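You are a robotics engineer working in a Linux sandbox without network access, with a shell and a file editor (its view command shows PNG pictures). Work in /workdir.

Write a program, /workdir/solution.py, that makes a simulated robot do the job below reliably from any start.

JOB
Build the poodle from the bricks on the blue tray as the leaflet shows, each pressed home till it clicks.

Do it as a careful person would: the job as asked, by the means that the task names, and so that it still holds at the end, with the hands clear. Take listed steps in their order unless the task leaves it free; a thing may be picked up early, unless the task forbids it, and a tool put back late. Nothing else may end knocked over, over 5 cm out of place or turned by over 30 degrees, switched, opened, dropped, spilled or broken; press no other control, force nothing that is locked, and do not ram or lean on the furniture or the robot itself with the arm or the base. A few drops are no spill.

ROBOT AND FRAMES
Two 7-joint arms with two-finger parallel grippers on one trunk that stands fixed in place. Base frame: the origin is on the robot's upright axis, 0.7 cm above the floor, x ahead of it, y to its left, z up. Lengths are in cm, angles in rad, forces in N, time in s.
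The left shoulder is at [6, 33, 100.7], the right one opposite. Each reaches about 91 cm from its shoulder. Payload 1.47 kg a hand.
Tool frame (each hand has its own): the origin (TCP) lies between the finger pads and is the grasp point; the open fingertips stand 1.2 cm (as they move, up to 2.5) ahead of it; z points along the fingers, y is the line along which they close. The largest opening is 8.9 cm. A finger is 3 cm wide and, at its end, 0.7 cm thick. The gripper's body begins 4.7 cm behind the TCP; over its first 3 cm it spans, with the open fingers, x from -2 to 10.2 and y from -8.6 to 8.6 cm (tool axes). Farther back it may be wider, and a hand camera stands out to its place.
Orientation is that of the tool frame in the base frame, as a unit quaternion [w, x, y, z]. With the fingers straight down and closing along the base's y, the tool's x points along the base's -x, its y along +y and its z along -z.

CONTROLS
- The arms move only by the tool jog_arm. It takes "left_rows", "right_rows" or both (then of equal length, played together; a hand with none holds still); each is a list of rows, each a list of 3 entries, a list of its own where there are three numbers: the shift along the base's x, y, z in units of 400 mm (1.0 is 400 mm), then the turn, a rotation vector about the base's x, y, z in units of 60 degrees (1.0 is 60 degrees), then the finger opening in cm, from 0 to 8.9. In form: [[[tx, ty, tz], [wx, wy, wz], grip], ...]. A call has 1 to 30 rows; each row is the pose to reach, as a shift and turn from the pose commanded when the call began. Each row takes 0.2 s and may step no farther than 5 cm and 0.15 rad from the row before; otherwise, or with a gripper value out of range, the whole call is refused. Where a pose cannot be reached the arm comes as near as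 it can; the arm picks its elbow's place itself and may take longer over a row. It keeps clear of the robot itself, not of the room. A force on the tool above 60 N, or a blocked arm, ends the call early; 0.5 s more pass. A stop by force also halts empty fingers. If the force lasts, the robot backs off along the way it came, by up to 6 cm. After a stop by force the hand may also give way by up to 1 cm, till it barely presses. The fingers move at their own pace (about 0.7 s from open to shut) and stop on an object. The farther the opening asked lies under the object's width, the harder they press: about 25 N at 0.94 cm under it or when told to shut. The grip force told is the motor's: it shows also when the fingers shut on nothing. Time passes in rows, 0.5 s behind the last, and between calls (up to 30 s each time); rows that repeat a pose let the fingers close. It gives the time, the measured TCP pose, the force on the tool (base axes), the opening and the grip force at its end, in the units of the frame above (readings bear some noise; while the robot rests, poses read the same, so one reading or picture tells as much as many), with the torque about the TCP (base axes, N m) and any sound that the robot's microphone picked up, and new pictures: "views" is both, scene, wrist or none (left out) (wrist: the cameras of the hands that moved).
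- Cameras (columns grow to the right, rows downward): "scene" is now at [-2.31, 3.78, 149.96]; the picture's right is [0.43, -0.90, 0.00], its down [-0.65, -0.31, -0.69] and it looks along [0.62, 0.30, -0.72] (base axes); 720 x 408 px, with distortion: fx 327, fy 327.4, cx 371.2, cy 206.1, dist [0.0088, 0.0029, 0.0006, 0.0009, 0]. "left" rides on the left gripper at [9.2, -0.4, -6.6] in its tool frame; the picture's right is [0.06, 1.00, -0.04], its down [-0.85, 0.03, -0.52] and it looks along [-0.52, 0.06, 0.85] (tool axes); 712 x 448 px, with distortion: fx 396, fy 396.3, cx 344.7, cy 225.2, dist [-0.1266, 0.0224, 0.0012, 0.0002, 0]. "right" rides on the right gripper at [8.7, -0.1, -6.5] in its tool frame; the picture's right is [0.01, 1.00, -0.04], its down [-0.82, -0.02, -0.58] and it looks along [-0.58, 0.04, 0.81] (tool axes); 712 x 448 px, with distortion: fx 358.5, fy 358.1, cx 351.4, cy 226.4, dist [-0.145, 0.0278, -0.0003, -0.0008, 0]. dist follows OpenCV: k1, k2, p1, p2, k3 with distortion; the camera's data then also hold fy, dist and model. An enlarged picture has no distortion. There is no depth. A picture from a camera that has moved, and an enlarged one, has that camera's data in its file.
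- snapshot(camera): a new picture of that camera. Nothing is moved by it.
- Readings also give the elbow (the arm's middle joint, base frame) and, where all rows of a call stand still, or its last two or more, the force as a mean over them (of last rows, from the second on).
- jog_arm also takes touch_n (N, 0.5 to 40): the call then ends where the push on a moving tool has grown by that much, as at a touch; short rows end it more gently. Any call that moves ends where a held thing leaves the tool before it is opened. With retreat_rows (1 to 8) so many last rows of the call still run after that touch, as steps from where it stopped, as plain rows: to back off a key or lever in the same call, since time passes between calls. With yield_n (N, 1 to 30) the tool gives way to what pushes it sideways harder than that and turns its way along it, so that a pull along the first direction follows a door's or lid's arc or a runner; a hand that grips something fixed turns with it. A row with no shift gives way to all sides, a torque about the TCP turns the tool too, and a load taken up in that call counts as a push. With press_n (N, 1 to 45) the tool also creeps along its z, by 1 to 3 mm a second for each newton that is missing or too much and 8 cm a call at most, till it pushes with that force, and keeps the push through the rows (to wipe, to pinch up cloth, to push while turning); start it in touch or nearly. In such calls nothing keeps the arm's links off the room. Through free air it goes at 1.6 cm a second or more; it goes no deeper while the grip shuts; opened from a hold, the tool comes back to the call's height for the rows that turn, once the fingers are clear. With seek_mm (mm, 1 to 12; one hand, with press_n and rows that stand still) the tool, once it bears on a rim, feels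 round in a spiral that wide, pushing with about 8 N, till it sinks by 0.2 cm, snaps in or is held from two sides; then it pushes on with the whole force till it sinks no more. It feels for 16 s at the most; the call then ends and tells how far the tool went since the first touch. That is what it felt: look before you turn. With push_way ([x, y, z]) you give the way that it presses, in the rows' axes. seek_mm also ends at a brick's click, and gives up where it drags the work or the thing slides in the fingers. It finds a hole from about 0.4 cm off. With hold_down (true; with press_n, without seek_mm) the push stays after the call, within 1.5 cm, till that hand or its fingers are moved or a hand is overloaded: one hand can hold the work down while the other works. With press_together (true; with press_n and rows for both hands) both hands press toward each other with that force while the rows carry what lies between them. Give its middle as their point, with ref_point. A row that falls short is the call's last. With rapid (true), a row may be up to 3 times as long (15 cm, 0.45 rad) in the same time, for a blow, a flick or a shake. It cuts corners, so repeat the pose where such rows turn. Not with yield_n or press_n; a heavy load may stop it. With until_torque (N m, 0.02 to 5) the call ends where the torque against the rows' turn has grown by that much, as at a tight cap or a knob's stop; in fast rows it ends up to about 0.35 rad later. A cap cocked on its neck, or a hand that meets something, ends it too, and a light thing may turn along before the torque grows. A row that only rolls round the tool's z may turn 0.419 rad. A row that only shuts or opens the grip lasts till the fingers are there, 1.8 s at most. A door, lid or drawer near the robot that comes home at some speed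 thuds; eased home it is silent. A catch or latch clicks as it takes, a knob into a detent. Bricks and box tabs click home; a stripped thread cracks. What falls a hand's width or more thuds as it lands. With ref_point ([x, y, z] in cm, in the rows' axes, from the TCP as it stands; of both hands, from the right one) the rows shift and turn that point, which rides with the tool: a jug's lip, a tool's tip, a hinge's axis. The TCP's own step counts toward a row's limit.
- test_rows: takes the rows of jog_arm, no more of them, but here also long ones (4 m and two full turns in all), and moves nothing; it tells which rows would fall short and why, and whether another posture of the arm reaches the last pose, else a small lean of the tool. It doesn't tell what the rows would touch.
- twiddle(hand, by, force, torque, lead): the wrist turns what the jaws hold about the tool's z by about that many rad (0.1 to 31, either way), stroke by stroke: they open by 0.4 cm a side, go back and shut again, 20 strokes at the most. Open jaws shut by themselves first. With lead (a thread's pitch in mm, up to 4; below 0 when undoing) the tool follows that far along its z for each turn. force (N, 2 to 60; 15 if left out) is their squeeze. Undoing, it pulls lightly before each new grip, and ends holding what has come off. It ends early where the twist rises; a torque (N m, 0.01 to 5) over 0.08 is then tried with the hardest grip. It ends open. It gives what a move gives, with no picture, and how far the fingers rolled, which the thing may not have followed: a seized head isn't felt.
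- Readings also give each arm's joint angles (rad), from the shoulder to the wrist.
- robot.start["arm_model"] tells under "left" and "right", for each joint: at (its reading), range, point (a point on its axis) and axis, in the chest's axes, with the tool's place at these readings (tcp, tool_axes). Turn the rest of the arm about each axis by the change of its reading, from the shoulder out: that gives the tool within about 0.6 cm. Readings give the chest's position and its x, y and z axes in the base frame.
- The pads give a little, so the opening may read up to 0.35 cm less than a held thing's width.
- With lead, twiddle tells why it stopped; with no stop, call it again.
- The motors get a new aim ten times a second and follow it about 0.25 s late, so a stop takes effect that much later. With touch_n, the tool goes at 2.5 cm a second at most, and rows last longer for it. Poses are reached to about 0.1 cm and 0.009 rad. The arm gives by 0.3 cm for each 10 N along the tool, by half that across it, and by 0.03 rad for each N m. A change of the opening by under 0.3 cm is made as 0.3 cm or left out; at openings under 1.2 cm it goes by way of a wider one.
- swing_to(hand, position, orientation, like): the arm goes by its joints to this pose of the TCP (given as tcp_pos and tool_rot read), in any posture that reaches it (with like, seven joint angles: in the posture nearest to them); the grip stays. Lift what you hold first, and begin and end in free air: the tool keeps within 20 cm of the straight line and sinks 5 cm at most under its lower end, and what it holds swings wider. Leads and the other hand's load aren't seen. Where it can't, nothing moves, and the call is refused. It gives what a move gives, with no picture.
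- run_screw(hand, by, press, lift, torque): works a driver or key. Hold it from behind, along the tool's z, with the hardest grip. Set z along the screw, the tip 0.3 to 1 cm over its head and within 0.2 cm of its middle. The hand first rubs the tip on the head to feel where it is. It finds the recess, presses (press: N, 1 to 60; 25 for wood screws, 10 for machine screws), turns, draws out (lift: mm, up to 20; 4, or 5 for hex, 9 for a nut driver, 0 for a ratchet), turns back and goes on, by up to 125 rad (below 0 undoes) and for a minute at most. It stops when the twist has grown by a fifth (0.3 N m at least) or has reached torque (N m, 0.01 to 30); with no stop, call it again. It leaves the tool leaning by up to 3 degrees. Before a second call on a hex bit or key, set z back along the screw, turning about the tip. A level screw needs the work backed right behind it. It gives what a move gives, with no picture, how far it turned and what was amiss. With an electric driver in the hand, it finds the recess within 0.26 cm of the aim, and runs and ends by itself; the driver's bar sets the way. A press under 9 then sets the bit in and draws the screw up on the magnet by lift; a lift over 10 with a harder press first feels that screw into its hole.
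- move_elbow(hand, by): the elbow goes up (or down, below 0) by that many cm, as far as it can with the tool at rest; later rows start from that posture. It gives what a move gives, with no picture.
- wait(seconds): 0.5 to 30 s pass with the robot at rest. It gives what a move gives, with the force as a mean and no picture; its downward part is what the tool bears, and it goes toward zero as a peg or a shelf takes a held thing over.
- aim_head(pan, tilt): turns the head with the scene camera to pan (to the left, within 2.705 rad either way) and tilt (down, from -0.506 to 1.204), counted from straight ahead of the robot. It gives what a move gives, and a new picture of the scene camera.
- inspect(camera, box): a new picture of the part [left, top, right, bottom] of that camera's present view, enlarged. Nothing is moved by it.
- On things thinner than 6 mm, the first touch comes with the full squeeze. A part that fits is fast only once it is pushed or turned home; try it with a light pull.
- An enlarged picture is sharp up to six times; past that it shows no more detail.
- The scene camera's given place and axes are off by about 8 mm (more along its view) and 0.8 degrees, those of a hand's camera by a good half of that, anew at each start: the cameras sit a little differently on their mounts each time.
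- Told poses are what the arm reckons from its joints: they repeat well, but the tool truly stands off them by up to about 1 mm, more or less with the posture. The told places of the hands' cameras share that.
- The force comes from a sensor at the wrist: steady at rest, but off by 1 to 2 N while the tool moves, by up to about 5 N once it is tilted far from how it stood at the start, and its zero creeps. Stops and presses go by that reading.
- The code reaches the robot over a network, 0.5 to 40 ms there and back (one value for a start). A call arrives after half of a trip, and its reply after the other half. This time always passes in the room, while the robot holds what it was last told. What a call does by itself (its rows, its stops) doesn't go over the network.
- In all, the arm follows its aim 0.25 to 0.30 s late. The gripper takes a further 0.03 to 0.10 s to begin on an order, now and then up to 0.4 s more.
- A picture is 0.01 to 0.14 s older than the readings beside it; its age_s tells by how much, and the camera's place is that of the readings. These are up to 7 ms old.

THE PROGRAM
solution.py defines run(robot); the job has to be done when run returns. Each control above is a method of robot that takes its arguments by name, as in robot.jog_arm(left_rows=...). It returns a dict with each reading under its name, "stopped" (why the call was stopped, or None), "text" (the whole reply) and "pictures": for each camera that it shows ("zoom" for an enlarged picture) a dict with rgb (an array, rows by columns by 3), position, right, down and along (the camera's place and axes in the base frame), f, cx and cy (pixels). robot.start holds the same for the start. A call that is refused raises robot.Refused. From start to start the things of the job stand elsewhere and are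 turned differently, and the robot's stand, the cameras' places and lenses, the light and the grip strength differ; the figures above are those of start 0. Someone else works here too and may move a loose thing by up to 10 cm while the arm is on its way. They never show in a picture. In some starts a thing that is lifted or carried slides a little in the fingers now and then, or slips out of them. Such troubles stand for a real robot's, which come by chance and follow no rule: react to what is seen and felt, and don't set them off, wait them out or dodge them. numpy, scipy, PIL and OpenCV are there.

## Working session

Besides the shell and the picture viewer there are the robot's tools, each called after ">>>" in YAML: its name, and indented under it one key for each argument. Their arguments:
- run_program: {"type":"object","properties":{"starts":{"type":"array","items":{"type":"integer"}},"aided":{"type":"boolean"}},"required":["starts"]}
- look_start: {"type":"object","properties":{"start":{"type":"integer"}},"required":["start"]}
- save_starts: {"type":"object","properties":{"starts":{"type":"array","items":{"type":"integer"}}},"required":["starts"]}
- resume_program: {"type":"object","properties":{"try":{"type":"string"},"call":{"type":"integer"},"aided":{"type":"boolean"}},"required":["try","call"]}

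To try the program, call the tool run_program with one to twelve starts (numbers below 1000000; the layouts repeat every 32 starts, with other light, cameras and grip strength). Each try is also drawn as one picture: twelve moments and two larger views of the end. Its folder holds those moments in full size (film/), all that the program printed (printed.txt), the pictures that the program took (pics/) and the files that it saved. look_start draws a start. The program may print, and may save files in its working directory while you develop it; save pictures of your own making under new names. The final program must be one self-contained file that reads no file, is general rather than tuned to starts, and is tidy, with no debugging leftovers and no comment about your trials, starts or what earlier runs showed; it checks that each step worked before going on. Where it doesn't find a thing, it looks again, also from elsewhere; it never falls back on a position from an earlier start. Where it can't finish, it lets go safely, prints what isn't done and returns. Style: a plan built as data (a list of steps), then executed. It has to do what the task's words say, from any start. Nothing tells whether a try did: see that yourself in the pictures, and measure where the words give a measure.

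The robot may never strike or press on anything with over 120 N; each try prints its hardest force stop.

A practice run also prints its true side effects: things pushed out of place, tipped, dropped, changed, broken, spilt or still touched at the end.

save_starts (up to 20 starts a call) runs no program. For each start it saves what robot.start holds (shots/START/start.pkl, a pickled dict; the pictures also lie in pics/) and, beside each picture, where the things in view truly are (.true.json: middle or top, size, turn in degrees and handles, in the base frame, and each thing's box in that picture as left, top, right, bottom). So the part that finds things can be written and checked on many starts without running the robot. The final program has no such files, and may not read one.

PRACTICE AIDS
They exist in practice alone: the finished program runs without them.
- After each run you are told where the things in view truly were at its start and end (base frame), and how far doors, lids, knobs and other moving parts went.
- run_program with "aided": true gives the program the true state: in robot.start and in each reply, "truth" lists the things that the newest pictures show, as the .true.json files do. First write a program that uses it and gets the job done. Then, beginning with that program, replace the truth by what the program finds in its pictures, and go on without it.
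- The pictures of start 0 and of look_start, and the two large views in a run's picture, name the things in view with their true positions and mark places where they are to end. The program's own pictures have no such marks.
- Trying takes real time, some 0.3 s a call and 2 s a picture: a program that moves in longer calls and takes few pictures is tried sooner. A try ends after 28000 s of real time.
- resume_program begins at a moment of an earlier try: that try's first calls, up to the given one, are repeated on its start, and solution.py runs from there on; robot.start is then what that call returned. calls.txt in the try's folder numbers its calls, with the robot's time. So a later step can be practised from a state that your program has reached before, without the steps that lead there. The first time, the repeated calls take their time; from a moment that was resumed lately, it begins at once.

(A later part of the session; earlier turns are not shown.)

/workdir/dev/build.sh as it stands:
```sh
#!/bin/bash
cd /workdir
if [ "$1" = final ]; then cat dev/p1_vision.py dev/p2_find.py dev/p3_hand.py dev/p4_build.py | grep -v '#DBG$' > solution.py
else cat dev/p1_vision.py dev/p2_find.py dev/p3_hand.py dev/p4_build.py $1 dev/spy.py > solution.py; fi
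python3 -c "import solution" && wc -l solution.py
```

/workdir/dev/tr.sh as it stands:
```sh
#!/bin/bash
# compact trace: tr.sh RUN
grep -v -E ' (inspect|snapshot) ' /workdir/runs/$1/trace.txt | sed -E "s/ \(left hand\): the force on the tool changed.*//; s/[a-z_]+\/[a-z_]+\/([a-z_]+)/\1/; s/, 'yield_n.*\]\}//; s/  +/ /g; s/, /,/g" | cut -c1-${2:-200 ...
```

```bash
cd /workdir && dev/tr.sh 021_start178 | awk '/===== chest/,/===== collar/' | cut -c1-220 | head -120; wc -l dev/p*.py
```

```text
 # ===== chest
 # elbow -0.768 3.224 [4.11,10.13,119.673]
247 308.7 mind_elbow move_elbow {'hand': 'left','by': 5.77} p [43.7,20.55,106.05] F [-0.1,0.2,0.1] w 4.03 el [4,10,120] 
248 311.2 glide d=[19.11,11.78,-0.65] g=6.0 p [62.8,32.34,105.4] F [-0.3,-0.1,0.6] w 6.05 
 # scan [('white 2x3 brick',[62.8,32.4,91.4])]
 # grasp [0.0,0.0,-3.26,0.0,0.0,0.0] cost 0.754 twist -0.051 over -11.031
250 313.1 glide d=[-0.02,0.02,-8.73] g=4.1 p [62.81,32.38,96.69] F [-0.1,-0.1,0.4] w 4.03 
 # above [0.1,0.08,0.03,-0.1,-0.1,-0.2] 0.865
252 315.1 close_on {'touch_n': 3} d=[-0.01,-0.01,-2.06] g=4.1 p [62.79,32.35,94.62] F [-0.2,0.2,0.6] w 4.03 
 # stopped short by -0.0
253 316.1 close_on d=[0.0,0.0,0.0] g=0.0 p [62.79,32.36,94.62] F [-0.3,0.1,0.5] w 3.17 
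254 316.8 glide d=[-0.01,-0.01,2.05] g=0.0 p [62.75,32.28,96.63] F [-0.5,0.1,-0.2] w 3.17 
255 319.9 glide d=[-19.36,-17.17,8.6] g=0.0 p [43.34,15.12,105.26] F [-0.1,0.0,0.1] w 3.17 
 # held [0.1,-0.0,-3.22,-0.3,-0.3,-0.1] change [0.08,-0.01,0.04,-0.3,-0.1,-0.1] 0.794
 # model [43.53,15.99,91.41,0.3,-0.1,-92.9] change [-0.04,0.04,0.01,0.1,0.0,0.0] 0.938
258 323.9 glide {'touch_n': 4} d=[0.05,0.12,-3.53] g=0.0 p [43.47,15.29,101.77] F [-0.1,0.2,0.2] w 3.17 
 # held [0.1,-0.01,-3.22,-0.2,-0.3,-0.1] change [0.0,-0.0,-0.0,0.0,0.0,0.0] 0.856
260 326.2 press_on {'touch_n': 3} d=[-0.0,-0.01,-1.01] g=0.0 p [43.44,15.31,101.46] F [-0.2,0.1,0.7] w 3.17 ["stopped in row 8
 # touch [-0.002,0.05,0.432]
261 327.9 push_down {'press_n': 15 d=[-0.13,0.06,0.0] g=0.0 p [43.47,15.32,101.45] F [2.1,-0.3,13.9] w 3.17 
262 329.6 push_down {'press_n': 15 d=[-0.01,0.0,0.0] g=0.0 p [43.47,15.32,101.45] F [0.2,0.2,14.0] w 3.17 
263 331.2 push_down {'press_n': 2 d=[0.11,-0.05,0.0] g=0.0 p [43.45,15.32,101.38] F [0.0,0.1,0.4] w 3.17 
 # pressed [0.008,0.06,0.352]
264 332.4 glide d=[0.0,0.0,1.3] g=0.0 p [43.47,15.3,102.7] F [-0.3,0.2,-0.9] w 3.17 
 # lifted True [43.57,16.01,92.69,0.2,-0.3,-93.0] 0.895
266 336.7 lifts_model {'touch_n': 3} d=[0.01,-0.01,-1.49] g=0.0 p [43.49,15.31,101.44] F [-0.2,0.2,0.7] w 3.17 ["stopped in row 8
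267 337.6 let_go d=[0.0,0.0,0.0] g=4.1 p [43.49,15.32,101.44] F [0.0,0.2,0.4] w 4.03 
268 338.6 let_go d=[-0.04,0.06,5.0] g=4.1 p [43.41,15.3,106.44] F [-0.2,0.0,0.1] w 4.03 
 # model [43.55,15.68,91.38,0.3,-0.1,-93.1] change [0.32,0.04,-0.03,0.0,0.0,-0.2] 0.919
 # seated [-0.36,0.03,0.43,-0.0,-0.4,0.0] 0.984 0.589
271 340.8 glide d=[0.02,-0.49,-1.89] g=0.0 p [43.39,14.81,104.6] F [-0.1,0.1,0.2] w 0.0 
272 343.2 tamp {'touch_n': 3} d=[0.02,0.01,-2.52] g=0.0 p [43.46,14.84,102.99] F [-0.1,0.1,0.7] w 0.0 ["stopped in row 9
273 345.3 push_down {'press_n': 42 d=[-0.37,0.18,0.0] g=0.0 p [43.38,14.83,102.97] F [-0.4,-0.9,40.7] w 0.0 
 # tamped [-0.073,-0.019,0.419] {'click': 0}
274 346.9 push_down {'press_n': 2 d=[0.35,-0.17,0.0] g=0.0 p [43.4,14.74,102.99] F [0.2,1.1,2.7] w 0.0 
275 347.6 tamp d=[0.0,0.0,1.0] g=0.0 p [43.35,14.7,103.86] F [-0.3,0.2,0.3] w 0.0 
276 348.9 tamp d=[-0.02,-0.02,2.94] g=6.0 p [43.34,14.69,106.88] F [-0.3,0.4,0.2] w 6.0 
 # model [43.54,15.61,91.42,0.4,-0.1,-93.1] change [0.06,-0.01,0.04,0.0,0.0,0.1] 0.938
 # seated [-0.28,-0.02,0.4,0.0,-0.5,0.0] 0.968 0.515
279 351.1 glide d=[0.09,0.08,-2.27] g=0.0 p [43.48,14.74,104.55] F [-0.3,0.3,0.5] w 0.0 
280 353.3 tamp {'touch_n': 3} d=[-0.01,0.01,-2.49] g=0.0 p [43.51,14.75,103.0] F [-0.2,0.1,0.6] w 0.0 ["stopped in row 8
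281 355.5 push_down {'press_n': 44 d=[-0.39,0.19,0.0] g=0.0 p [43.43,14.79,102.97] F [-1.7,0.6,44.2] w 0.0 
 # tamped [-0.006,0.012,0.376] {'click': 0}
282 357.0 push_down {'press_n': 2 d=[0.38,-0.18,0.0] g=0.0 p [43.36,14.67,102.99] F [0.0,0.4,3.1] w 0.0 
283 357.8 tamp d=[0.0,0.0,1.0] g=0.0 p [43.3,14.64,103.93] F [-0.4,0.1,0.0] w 0.0 
284 359.0 tamp d=[-0.03,-0.01,2.97] g=6.0 p [43.35,14.68,106.9] F [-0.4,0.2,0.2] w 6.0 
 # model [43.39,15.52,91.39,0.3,-0.1,-93.0] change [0.1,-0.15,-0.03,-0.0,-0.0,0.1] 0.906
 # seated [-0.26,-0.07,0.43,0.2,-0.4,-0.4] 0.961 0.533
 # TROUBLE the piece does not go home
288 361.3 let_go d=[0.0,0.0,0.0] g=6.9 p [43.34,14.69,106.89] F [-0.3,0.1,0.4] w 6.91 
289 362.2 let_go d=[-0.04,0.06,5.0] g=6.9 p [43.29,14.69,111.85] F [-0.3,-0.2,0.2] w 6.91 
290 365.2 glide d=[-5.07,0.98,12.5] g=8.9 p [38.22,15.7,124.39] F [-0.3,0.3,0.3] w 8.88 
 # model [43.46,15.54,91.41,0.3,-0.2,-93.0] change [-0.02,0.08,0.02,0.1,-0.1,0.0] 0.795
 # ===== chest
293 367.9 glide d=[1.41,-8.55,-4.97] g=8.9 p [39.59,7.11,119.4] F [-0.4,0.4,0.4] w 8.88 
 # scan [('white round brick',[37.3,-1.6,91.4])]
295 370.0 glide d=[15.95,-0.88,0.0] g=8.9 p [55.57,6.3,119.42] F [-0.2,0.6,0.7] w 8.88 
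 # scan [('teal 2x2 plate',[62.1,-0.7,91.5])]
297 372.2 glide d=[0.99,17.61,-0.0] g=8.9 p [56.54,23.86,119.41] F [-0.3,0.0,0.3] w 8.88 
 # scan [('pink 2x3 brick',[60.9,25.2,91.4])]
299 374.3 glide d=[-15.94,0.9,-0.0] g=8.9 p [40.63,24.72,119.41] F [-0.1,0.0,0.2] w 8.88 
 # scan [('black 1x2 tile',[40.7,36.1,91.4])]
301 376.2 glide d=[-0.5,-8.8,-0.0] g=8.9 p [40.1,15.96,119.39] F [-0.2,0.3,0.3] w 8.88 
 # scan []
303 378.2 glide d=[12.76,-0.72,0.0] g=8.9 p [52.88,15.25,119.43] F [-0.4,0.2,0.4] w 8.88 
 # scan [('pink 2x3 brick',[61.0,25.2,91.4]),('teal 2x2 plate',[62.1,-0.8,91.4])]
305 380.1 glide d=[-4.29,9.07,-0.0] g=8.9 p [48.55,24.31,119.41] F [-0.2,0.0,0.3] w 8.88 
 # scan [('pink 2x3 brick',[60.9,25.1,91.4])]
307 382.4 glide d=[-0.98,-17.61,-0.0] g=8.9 p [47.6,6.66,119.41] F [0.0,0.2,0.7] w 8.88 
 # scan []
 # elbow -0.69 6.521 [12.215,16.01,124.34]
309 384.1 mind_elbow move_elbow {'hand': 'left','by': 3.75} p [47.62,6.67,119.39] F [-0.1,-0.1,0.2] w 8.88 el [13,15,124] 
310 385.8 glide d=[-7.29,13.07,-10.22] g=8.9 p [40.28,19.77,109.15] F [0.0,0.2,0.3] w 8.88 
312 389.2 glide d=[5.62,0.81,0.01] g=8.9 p [45.95,20.52,109.19] F [-0.2,0.1,0.4] w 8.88 
 # elbow -2.873 4.877 [6.014,12.4,122.197]
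314 390.6 mind_elbow move_elbow {'hand': 'left','by': -6.67} p [45.98,20.56,109.21] F [-0.3,0.1,0.2] w 8.88 el [6,12,122] 
315 394.0 glide d=[0.77,-5.58,-0.04] g=8.9 p [46.76,14.98,109.15] F [-0.2,0.4,0.3] w 8.88 
317 397.4 glide d=[-5.6,-0.83,0.01] g=8.9 p [41.13,14.18,109.14] F [0.0,0.1,0.6] w 8.88 
 # coarse white 2x3 brick [43.482,14.773,99.602]
319 399.0 glide d=[-0.23,-2.46,0.01] g=8.9 p [40.86,11.68,109.19] F [-0.1,0.3,0.7] w 8.88 
321 402.4 glide d=[5.65,0.51,-0.0] g=8.9 p [46.55,12.2,109.17] F [-0.4,0.3,0.5] w 8.88 
323 405.8 glide d=[-0.5,5.64,0.0] g=8.9 p [46.06,17.88,109.22] F [-0.2,0.2,0.6] w 8.88 
 # elbow -1.574 4.125 [3.897,21.92,128.254]
325 407.1 mind_elbow move_elbow {'hand': 'left','by': 6.14} p [46.02,17.81,109.16] F [-0.4,0.3,0.6] w 8.88 el [4,22,128] 
326 410.4 glide d=[-5.61,-0.47,0.01] g=8.9 p [40.48,17.42,109.2] F [0.2,0.2,0.5] w 8.88 
 # close [43.46,14.373,99.602] 3.747999906539917
 # fallen [43.271,14.997,99.368] tilt 0.897 0.727 1314
 # grasp [-0.0,-0.0,-3.04,0.0,0.2,-0.0] cost 0.046 twist -1.722 over -21.792
 # elbow -1.459 0.317 [2.757,8.679,117.572]
328 416.7 mind_elbow move_elbow {'hand': 'left','by': -3.46} p [40.49,17.43,109.21] F [-0.2,0.0,0.7] w 8.88 el [3,9,118] 
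329 420.9 glide d=[1.51,-1.39,-0.41] g=4.1 p [41.97,16.0,108.77] F [-0.3,0.3,0.5] w 4.08 
330 424.8 glide d=[1.22,-1.02,-5.28] g=4.1 p [43.15,14.99,103.48] F [-0.4,0.2,0.6] w 4.08 
331 426.9 close_on {'touch_n': 3} d=[0.05,0.0,-2.26] g=4.1 p [43.19,14.97,101.18] F [-0.3,0.2,0.7] w 4.08 
 # stopped short by -0.058
332 427.9 close_on d=[0.0,0.0,0.0] g=0.0 p [43.19,14.97,101.19] F [-0.1,0.2,1.2] w 3.17 
333 429.0 glide d=[0.0,0.0,1.3] g=0.0 p [43.22,14.95,102.55] F [-0.1,0.3,0.6] w 3.17 
 # lifted False [43.39,15.53,91.37,0.4,-0.2,-93.0] 0.92
 # set down [53.128,15.224,94.4] lean [0.003,0.005,0.0] twist -0.237 tilt 0.0 0.02 0.0
 # elbow -11.412 5.062 [0.42,20.398,127.094]
335 434.1 mind_elbow move_elbow {'hand': 'left','by': -2.46} p [43.22,14.94,102.53] F [-0.4,0.2,0.7] w 3.17 el [1,21,127] 
336 438.4 glide d=[9.91,0.28,-5.13] g=0.0 p [53.16,15.27,97.36] F [-0.4,0.4,0.9] w 3.17 
337 441.4 set_down {'touch_n': 3} d=[-0.02,-0.02,-3.98] g=0.0 p [53.14,15.19,94.44] F [-0.4,0.3,1.1] w 3.17 ["stopped in row 13
338 442.4 let_go d=[0.0,0.0,0.0] g=4.1 p [53.13,15.19,94.44] F [-0.4,0.4,0.9] w 4.03 
339 443.3 let_go d=[0.01,0.01,5.0] g=4.1 p [53.16,15.25,99.4] F [0.2,0.8,0.3] w 4.03 
340 446.7 glide d=[1.64,4.16,12.58] g=8.9 p [54.79,19.38,112.02] F [-0.2,0.2,0.5] w 8.88 
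341 450.1 glide d=[1.77,4.49,7.39] g=8.9 p [56.53,23.87,119.43] F [0.0,0.1,0.7] w 8.88 
 # scan [('pink 2x3 brick',[61.0,25.2,91.4]),('white 2x3 brick',[53.2,15.3,91.3])]
343 453.8 glide d=[-1.76,-4.47,-7.34] g=6.0 p [54.76,19.42,112.08] F [0.0,0.4,0.9] w 6.0 
344 456.9 glide d=[-1.62,-4.13,-6.77] g=6.0 p [53.12,15.25,105.28] F [-0.2,0.3,0.8] w 6.0 
 # scan [('white 2x3 brick',[53.2,15.2,91.4])]
 # grasp [0.0,0.0,-3.26,0.0,0.0,0.0] cost 0.157 twist -0.235 over -16.902
346 458.7 glide d=[0.01,-0.07,-8.61] g=4.1 p [53.18,15.21,96.63] F [-0.5,0.5,1.1] w 4.08 
 # above [0.03,-0.05,0.02,-0.1,0.0,-0.1] 0.874
348 460.8 close_on {'touch_n': 3} d=[0.0,0.0,-2.04] g=4.1 p [53.22,15.25,94.67] F [-0.2,0.3,1.1] w 4.08 
 # stopped short by 0.034
349 461.7 close_on d=[0.0,0.0,0.0] g=0.0 p [53.22,15.25,94.65] F [0.1,0.4,1.1] w 3.17 
350 462.5 glide d=[-0.05,-0.05,2.04] g=0.0 p [53.12,15.22,96.7] F [-0.1,0.3,0.7] w 3.17 
351 466.4 glide d=[-9.81,-0.44,8.59] g=0.0 p [43.3,14.75,105.29] F [0.0,0.4,0.7] w 3.17 
 # held [0.13,-0.0,-3.24,-0.2,-0.2,0.1] change [0.09,0.0,0.03,0.0,-0.3,0.2] 0.78
 # model [43.33,15.54,91.4,0.4,-0.1,-93.0] change [0.01,-0.14,-0.0,-0.1,0.1,-0.0] 0.918
  412 dev/p1_vision.py
  221 dev/p2_find.py
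  278 dev/p3_hand.py
  740 dev/p4_build.py
 1651 total
```

```bash
cd /workdir && dev/build.sh final && grep -n "say(\|six(\|DBG\|truth\|open(\|pickle\|imwrite" solution.py; awk 'length>120' solution.py | wc -l; sed -n 1,420p solution.py
```

```text
1629 solution.py
0
"""Builds the brick poodle of the leaflet on the green base plate, with the left hand and its camera.

Lengths are in cm. A pose is a 4x4 matrix; a piece's frame lies in the middle of its underside,
with x along its length and z through its studs.
"""
from collections import Counter
from copy import copy
from dataclasses import dataclass, replace
from itertools import product

import cv2
import numpy as np
from scipy.optimize import least_squares
from scipy.spatial.transform import Rotation


class Trouble(Exception):
    """Something did not go as planned."""


# ---------------------------------------------------------------- the pieces

PITCH, BRICK, PLATE = 1.6, 1.92, 0.64
STUD_HEIGHT, STUD_OUTER, STUD_INNER = 0.43, 0.464, 0.29
EDGE_INSET, BEVEL, WALL = 0.017, 0.03, 0.3
TRAY_RIM_WIDTH, TRAY_RIM_HEIGHT = 1.0, 0.8
SQUARE = np.array([[1, 1], [-1, 1], [-1, -1], [1, -1]])
RING = np.array([[np.cos(angle), np.sin(angle)] for angle in np.arange(24) * np.pi / 12])


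@dataclass(frozen=True)
class Kind:
    name: str
    colour: str
    columns: int
    rows: int
    height: float
    round: bool = False
    smooth: bool = False

    @property
    def half(self):
        return np.array([self.columns, self.rows]) * PITCH / 2 - EDGE_INSET

    @property
    def top(self):
        return self.height + (0 if self.smooth else STUD_HEIGHT)

    @property
    def symmetry(self):
        return np.pi / 2 if self.columns == self.rows else np.pi

    @property
    def studs(self):
        grid = np.mgrid[:self.columns, :self.rows].reshape(2, -1).T
        return np.zeros((0, 2)) if self.smooth else (grid - grid.mean(0)) * PITCH

    @property
    def hull(self):
        """Points that span the piece with its studs."""
        rim = self.half * (RING if self.round else SQUARE)
        tops = [at_height(stud + STUD_OUTER * RING[::3], self.top) for stud in self.studs]
        return np.vstack([at_height(rim, 0), at_height(rim, self.height), *tops])


BASE = Kind("green base plate", "green", 10, 4, PLATE)
ROUND = Kind("white round brick", "white", 2, 2, BRICK, round=True)
PINK_2X2 = Kind("pink 2x2 brick", "pink", 2, 2, BRICK)
PINK_2X3 = Kind("pink 2x3 brick", "pink", 3, 2, BRICK)
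PINK_2X6 = Kind("pink 2x6 brick", "pink", 6, 2, BRICK)
WHITE_2X3 = Kind("white 2x3 brick", "white", 3, 2, BRICK)
TEAL_2X2 = Kind("teal 2x2 plate", "teal", 2, 2, PLATE)
TILE = Kind("black 1x2 tile", "black", 2, 1, PLATE, smooth=True)

# ---------------------------------------------------------------- geometry


def pose(position=(0, 0, 0), yaw=0.0, turn=None):
    result = np.eye(4)
    result[:3, :3] = Rotation.from_rotvec([0, 0, yaw] if turn is None else turn).as_matrix()
    result[:3, 3] = position
    return result


inverse = np.linalg.inv


def apply(frame, points):
    return np.asarray(points, float) @ frame[:3, :3].T + frame[:3, 3]


def turn_of(frame):
    return Rotation.from_matrix(frame[:3, :3]).as_rotvec()


def yaw_of(frame):
    return np.arctan2(frame[1, 0], frame[0, 0])


def wrap(angle, period=2 * np.pi):
    return (angle + period / 2) % period - period / 2


def raised(frame, height):
    return pose((0, 0, height)) @ frame


def at_height(xy, z):
    xy = np.asarray(xy, float)
    return np.concatenate([xy, np.full(xy.shape[:-1] + (1,), z)], -1)


@dataclass
class Solid:
    """An upright box or cylinder in its own frame."""
    frame: np.ndarray
    half: np.ndarray
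    low: float
    high: float
    round: bool = False

    def corners(self, margin=0.0):
        x, y = self.half + margin
        return apply(self.frame, list(product((-x, x), (-y, y), (self.low, self.high))))

    def distance(self, points):
        local = apply(inverse(self.frame), points)
        up = np.maximum(self.low - local[..., 2], local[..., 2] - self.high)[..., None]
        side = np.abs(local[..., :2]) - self.half
        if self.round:
            side = np.linalg.norm(local[..., :2], axis=-1, keepdims=True) - self.half[0]
        gaps = np.concatenate([side, up], -1)
        return np.linalg.norm(np.maximum(gaps, 0), axis=-1) + np.minimum(gaps.max(-1), 0)

    def hides(self, points, eye, margin):
        """Which of the points lie behind this solid, grown by the margin, as seen from the eye."""
        start = apply(inverse(self.frame), points)
        way = apply(inverse(self.frame), eye) - start + 1e-9
        a = (np.r_[-self.half, self.low] - margin - start) / way
        b = (np.r_[self.half, self.high] + margin - start) / way
        enter, leave = np.minimum(a, b).max(1), np.maximum(a, b).min(1)
        if self.round:
            speed = (way[:, :2] ** 2).sum(1)
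            middle = -(start[:, :2] * way[:, :2]).sum(1) / speed
            spread = middle ** 2 - ((start[:, :2] ** 2).sum(1) - (self.half[0] + margin) ** 2) / speed
            spread = np.sqrt(np.maximum(spread, 0))
            enter, leave = np.maximum(enter, middle - spread), np.minimum(leave, middle + spread)
        return np.maximum(enter, 0) < np.minimum(leave, 1)


@dataclass(eq=False)
class Piece:
    kind: Kind
    frame: np.ndarray

    @property
    def position(self):
        return self.frame[:3, 3]

    @property
    def middle(self):
        return apply(self.frame, (0, 0, self.kind.top / 2))

    @property
    def hull(self):
        return apply(self.frame, self.kind.hull)

    @property
    def tilt(self):
        return np.arccos(np.clip(self.frame[2, 2], -1, 1))

    def moved(self, frame):
        return Piece(self.kind, frame @ self.frame)

    def bounds(self):
        return Solid(self.frame, self.kind.half, 0, self.kind.top, self.kind.round)

    def solids(self):
        kind = self.kind
        studs = [Solid(self.frame @ pose((x, y, 0)), np.full(2, STUD_OUTER), kind.height, kind.top, True)
                 for x, y in kind.studs]
        return [Solid(self.frame, kind.half, 0, kind.height, kind.round)] + studs

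    def edges(self, eye):
        """Rows of: a point on an edge, the edge's direction, and which side is lighter (0: either)."""
        kind, rows = self.kind, []

        def circle(centre, radius, z, count, lighter):
            for angle in np.linspace(0, 2 * np.pi, count, endpoint=False):
                c, s = np.cos(angle), np.sin(angle)
                rows.append([centre[0] + radius * c, centre[1] + radius * s, z, -s, c, 0, lighter])

        def line(a, b):
            length = np.linalg.norm(b - a)
            for t in np.linspace(0.15, length - 0.15, int(length / 0.2)):
                rows.append([*(a + (b - a) * t / length), *((b - a) / length), 0])

        for stud in kind.studs:
            circle(stud, STUD_INNER, kind.top, 16, 1)
            circle(stud, STUD_OUTER, kind.top, 20, -1)
        for half, z in ((kind.half, BEVEL), (kind.half, kind.height), (kind.half - WALL, 0)):
            if kind.round:
                circle((0, 0), half[0], z, 48, 0)
            for i in range(0 if kind.round else 4):
                line(at_height(half * SQUARE[i - 1], z), at_height(half * SQUARE[i], z))
        uprights = SQUARE
        if kind.round:
            x, y, _ = apply(inverse(self.frame), eye)
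            angles = np.arctan2(y, x) + np.array([1, -1]) * np.arccos(min(kind.half[0] / np.hypot(x, y), 1))
            uprights = np.c_[np.cos(angles), np.sin(angles)]
        for corner in kind.half * uprights:
            line(at_height(corner, 0), at_height(corner, kind.height))
        rows = np.array(rows)
        return np.c_[apply(self.frame, rows[:, :3]), rows[:, 3:6] @ self.frame[:3, :3].T, rows[:, 6]]


# ---------------------------------------------------------------- pictures

OVEREXPOSED = np.log(245 + 10)


def told_camera_pose(picture):
    frame = pose(picture["position"])
    frame[:3, :3] = Rotation.from_matrix(np.c_[picture["right"], picture["down"], picture["along"]]).as_matrix()
    return frame


class View:
    """A picture, its camera and the solids in its way; the correction is the camera's true pose in its told one."""

    def __init__(self, picture, correction, blockers=()):
        self.blockers = list(blockers)
        self.told = told_camera_pose(picture)
        self.frame = self.told @ correction
        self.focal = np.array([picture["f"], picture.get("fy", picture["f"])])
        self.centre = np.array([picture["cx"], picture["cy"]])
        self.distortion = np.array(picture.get("dist", np.zeros(5)), float)
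        self.log = np.log(np.asarray(picture["rgb"], np.float32) + 10)
        self.size = np.array(self.log.shape[1::-1])

    @property
    def eye(self):
        return self.frame[:3, 3]

    def project(self, points):
        local = apply(inverse(self.frame), points)
        x, y = np.moveaxis(local[..., :2] / np.maximum(local[..., 2:], 0.1), -1, 0)
        k1, k2, p1, p2, k3 = self.distortion
        r2 = np.minimum(x * x + y * y, 3)
        radial = 1 + r2 * (k1 + r2 * (k2 + r2 * k3))
        bent = np.stack([x * radial + 2 * p1 * x * y + p2 * (r2 + 2 * x * x),
                         y * radial + p1 * (r2 + 2 * y * y) + 2 * p2 * x * y], -1)
        return bent * self.focal + self.centre

    def shows(self, pixels, border=0):
        return ((pixels >= border) & (pixels <= self.size - 1 - border)).all(-1)

    def scale_at(self, point):
        return self.focal[0] / max(apply(inverse(self.frame), point)[2], 1)

    def sample(self, pixels, blur):
        image = cv2.GaussianBlur(self.log, (0, 0), blur)
        pixels = np.clip(pixels, -5, 5000).astype(np.float32)
        return cv2.remap(image, pixels, None, cv2.INTER_LINEAR, borderMode=cv2.BORDER_REPLICATE)

    def flatten(self, plane, half, step):
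        """The picture laid onto the plane's xy: log colours, where they are valid, and each cell's xy."""
        xy = np.stack(np.meshgrid(*(np.arange(-h, h, step) for h in half)), -1)
        pixels = self.project(apply(plane, at_height(xy, 0)))
        blur = max(0.5, 0.4 * step * self.scale_at(plane[:3, 3]))
        return self.sample(pixels, blur), self.shows(pixels), xy


def find_studs(view, plane, half, least=0.3):
    """Stud tops in the plane, light rings round dark holes: their xy, strength and log colour."""
    step = 0.05
    flat, valid, xy = view.flatten(plane, half, step)
    grey = cv2.GaussianBlur(np.log(np.exp(flat).sum(2)), (0, 0), 0.7)
    slope = np.stack(np.gradient(grey)[::-1], -1) * valid[..., None]
    slope /= np.linalg.norm(slope, axis=-1, keepdims=True) + 0.025
    offsets = np.stack(np.meshgrid(*[np.arange(-13, 14) * step] * 2), -1)
    radius = np.linalg.norm(offsets, axis=-1) + 1e-9

    def band(middle):
        weights = np.exp(-0.5 * ((radius - middle) / 0.035) ** 2)
        return weights / weights.sum()

    kernel = (0.6 * band(STUD_INNER) - 0.4 * band(STUD_OUTER)) / radius
    strength = sum(cv2.filter2D(slope[..., i], -1, kernel * offsets[..., i]) for i in range(2))
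    trust, disc = 1.001 - (flat.max(2, keepdims=True) > OVEREXPOSED), 1.0 * (radius < STUD_OUTER)
    colour = cv2.filter2D(flat * trust, -1, disc) / cv2.filter2D(trust, -1, disc)[..., None]
    peaks = (strength > least) & (strength == cv2.dilate(strength, np.ones((21, 21), np.uint8)))
    return xy[peaks], strength[peaks], colour[peaks]


@dataclass
class Fit:
    """A pose, the share of its edges that the pictures bear out, and how many edge points were judged."""
    frame: np.ndarray
    support: float
    edges: int = 0

    @property
    def score(self):
        """Edges that were found count for the fit, and those that were not count against it."""
        return (self.support - 0.45) * self.edges


def visible_edges(view, pieces, frame):
    eye = apply(inverse(frame), view.eye)
    edges = np.vstack([piece.edges(eye) for piece in pieces])
    edges = edges[view.shows(view.project(apply(frame, edges[:, :3])), 8)]
    for solid in view.blockers:
        edges = edges[~solid.hides(apply(frame, edges[:, :3]), view.eye, 0.08)]
    for solid in (solid for piece in pieces for solid in piece.solids()):
        edges = edges[~solid.hides(edges[:, :3], eye, -0.01)]
    return edges


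def match_edges(view, edges, frame, reach):
    """Searches across each edge: its pixel, its normal, how far off the picture's edge is, and how clear."""
    pixels = view.project(apply(frame, edges[:, :3]))
    along = view.project(apply(frame, edges[:, :3] + 0.01 * edges[:, 3:6])) - pixels
    normals = np.c_[-along[:, 1], along[:, 0]] / (np.linalg.norm(along, axis=1, keepdims=True) + 1e-9)
    scale = view.scale_at(apply(frame, edges[:, :3].mean(0)))
    span = max(reach * scale, 2.5)
    offsets = np.arange(-np.ceil(span) - 1, np.ceil(span) + 1.1, 0.5)
    blur = max(0.8, 0.012 * scale)
    profiles = np.exp(view.sample(pixels[:, None] + offsets[:, None] * normals[:, None], blur))
    slope = (profiles[:, 4:] - profiles[:, :-4]) / profiles.mean((1, 2), keepdims=True)
    offsets, lighter = offsets[2:-2], edges[:, 6:]
    strength = np.where(lighter == 0, np.sqrt((slope ** 2).mean(2)), lighter * slope.mean(2))
    inner = strength[:, 1:-1]
    peaks = inner * (inner >= strength[:, :-2]) * (inner >= strength[:, 2:])
    best = np.argmax(peaks * np.exp(-(offsets[1:-1] / span) ** 2), 1)
    index = np.arange(len(edges))
    before, peak, after = (strength[index, best + i] for i in range(3))
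    shift = offsets[best + 1] + 0.25 * np.clip((after - before) / np.maximum(2 * peak - before - after, 1e-6), -1, 1)
    clarity = np.clip((peaks[index, best] - 0.015) / 0.05, 0, 1)
    return pixels, normals, shift, clarity, scale


def fit_pose(views, pieces, guess, freedom, reaches=(0.16, 0.1, 0.06, 0.04, 0.04)):
    """Moves the guessed frame of a group of pieces till their edges lie on those in the pictures.

    The freedom tells how far the guess may be off: three shifts and three turns, in its own axes.
    """
    change, freedom = np.zeros(6), np.array(freedom, float)

    def changed(by):
        return guess @ pose(by[:3], turn=by[3:])

    def equations(view, reach):
        edges = visible_edges(view, pieces, changed(change))
        if len(edges) < 15:
            return np.zeros((0, 10))
        pixels, normals, shift, clarity, scale = match_edges(view, edges, changed(change), reach)
        nudged = [view.project(apply(changed(change + 1e-4 * axis), edges[:, :3])) for axis in np.eye(6)]
        jacobian = (((np.array(nudged) - pixels) * normals).sum(2) / 1e-4).T
        return np.c_[jacobian, shift, clarity, np.full(len(edges), scale), view.sample(pixels[None], 2)[0].min(1)]

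    for reach in reaches:
        rows = np.vstack([equations(view, reach) for view in views])
        if not len(rows):
            return Fit(guess, 0)
        jacobian, (shift, clarity, scale, light), step = rows[:, :6], rows[:, 6:].T, np.zeros(6)
        for _ in range(4):
            misfit = (shift - jacobian @ step) / np.maximum(0.35 * reach * scale, 0.6)
            weights = clarity / (1 + misfit ** 2) ** 2 / np.maximum(0.02 * scale, 0.8) ** 2
            step = np.linalg.solve(jacobian.T * weights @ jacobian + np.diag(freedom ** -2),
                                   jacobian.T * weights @ shift - change / freedom ** 2)
        change += step
    agrees = (np.abs(shift - jacobian @ step) < np.maximum(0.02 * scale, 1.0)) & (clarity > 0.1)
    judged = max((agrees | (light < OVEREXPOSED)).sum(), len(rows) // 3)
    return Fit(changed(change), agrees.sum() / judged, judged)


def stud_patterns(kind, xy, strength):
    """All ways to lay the piece's studs on those found, best first: (mean strength, pose, studs used)."""
    gaps = xy[None] - xy[:, None]
    first, second = np.nonzero(np.abs(np.linalg.norm(gaps, axis=2) - PITCH) < 0.2)
    found, model = xy @ [1, 1j], kind.studs @ [1, 1j]
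    patterns = {}
    for a, b in zip(found[first], found[second]):
        for anchor in model:
            distances = np.abs((a + (model - anchor) * (b - a) / abs(b - a))[:, None] - found)
            hit = distances.min(1) < 0.35
            used = distances.argmin(1)[hit]
            key = (*np.flatnonzero(hit), *used)
            if len(used) > 1 and key not in patterns:
                angle = np.angle(np.vdot(model[hit] - model[hit].mean(), found[used] - found[used].mean()))
                centre = found[used].mean() - np.exp(1j * angle) * model[hit].mean()
                patterns[key] = strength[used].sum() / len(model), pose((centre.real, centre.imag, 0), angle), used
    return sorted(patterns.values(), key=lambda pattern: -pattern[0])


def snap_to_studs(view, piece, reach=0.8):
    """The piece's frame, slid in its own plane onto the nearest studs in the picture."""
    kind = piece.kind
    xy, strength, _ = find_studs(view, piece.frame @ pose((0, 0, kind.top)), kind.half + reach + 0.5, 0.4)
    found, model = xy @ [1, 1j], kind.studs @ [1, 1j]
    best_score, best = 0, np.eye(4)
    for angle in np.linspace(-0.4, 0.4, 5) / kind.half[0]:
        gaps = found[:, None] - model * np.exp(1j * angle)
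        for shift in gaps[np.abs(gaps) < reach]:
            used, hit = np.nonzero(np.abs(gaps - shift) < 0.3)
            if len(used) > 1 and strength[used].sum() > best_score:
                turn = np.angle(np.vdot(model[hit] - model[hit].mean(), found[used] - found[used].mean()))
                centre = found[used].mean() - np.exp(1j * turn) * model[hit].mean()
                best_score, best = strength[used].sum(), pose((centre.real, centre.imag, 0), turn)
    return piece.frame @ best


# ---------------------------------------------------------------- finding things

# log(red / green) and log(blue / green), less those of the tray in the same picture
TINTS = {"blue": (0, 0), "white": (0.21, -0.25), "pink": (0.6, -0.04), "teal": (-0.45, -0.23),
         "green": (-0.33, -0.64)}
ON_TRAY = (0.5, 0.5, 0.08, 0.005, 0.005, 0.2)
ANYHOW = (1, 1, 1, 0.1, 0.1, 0.2)
```

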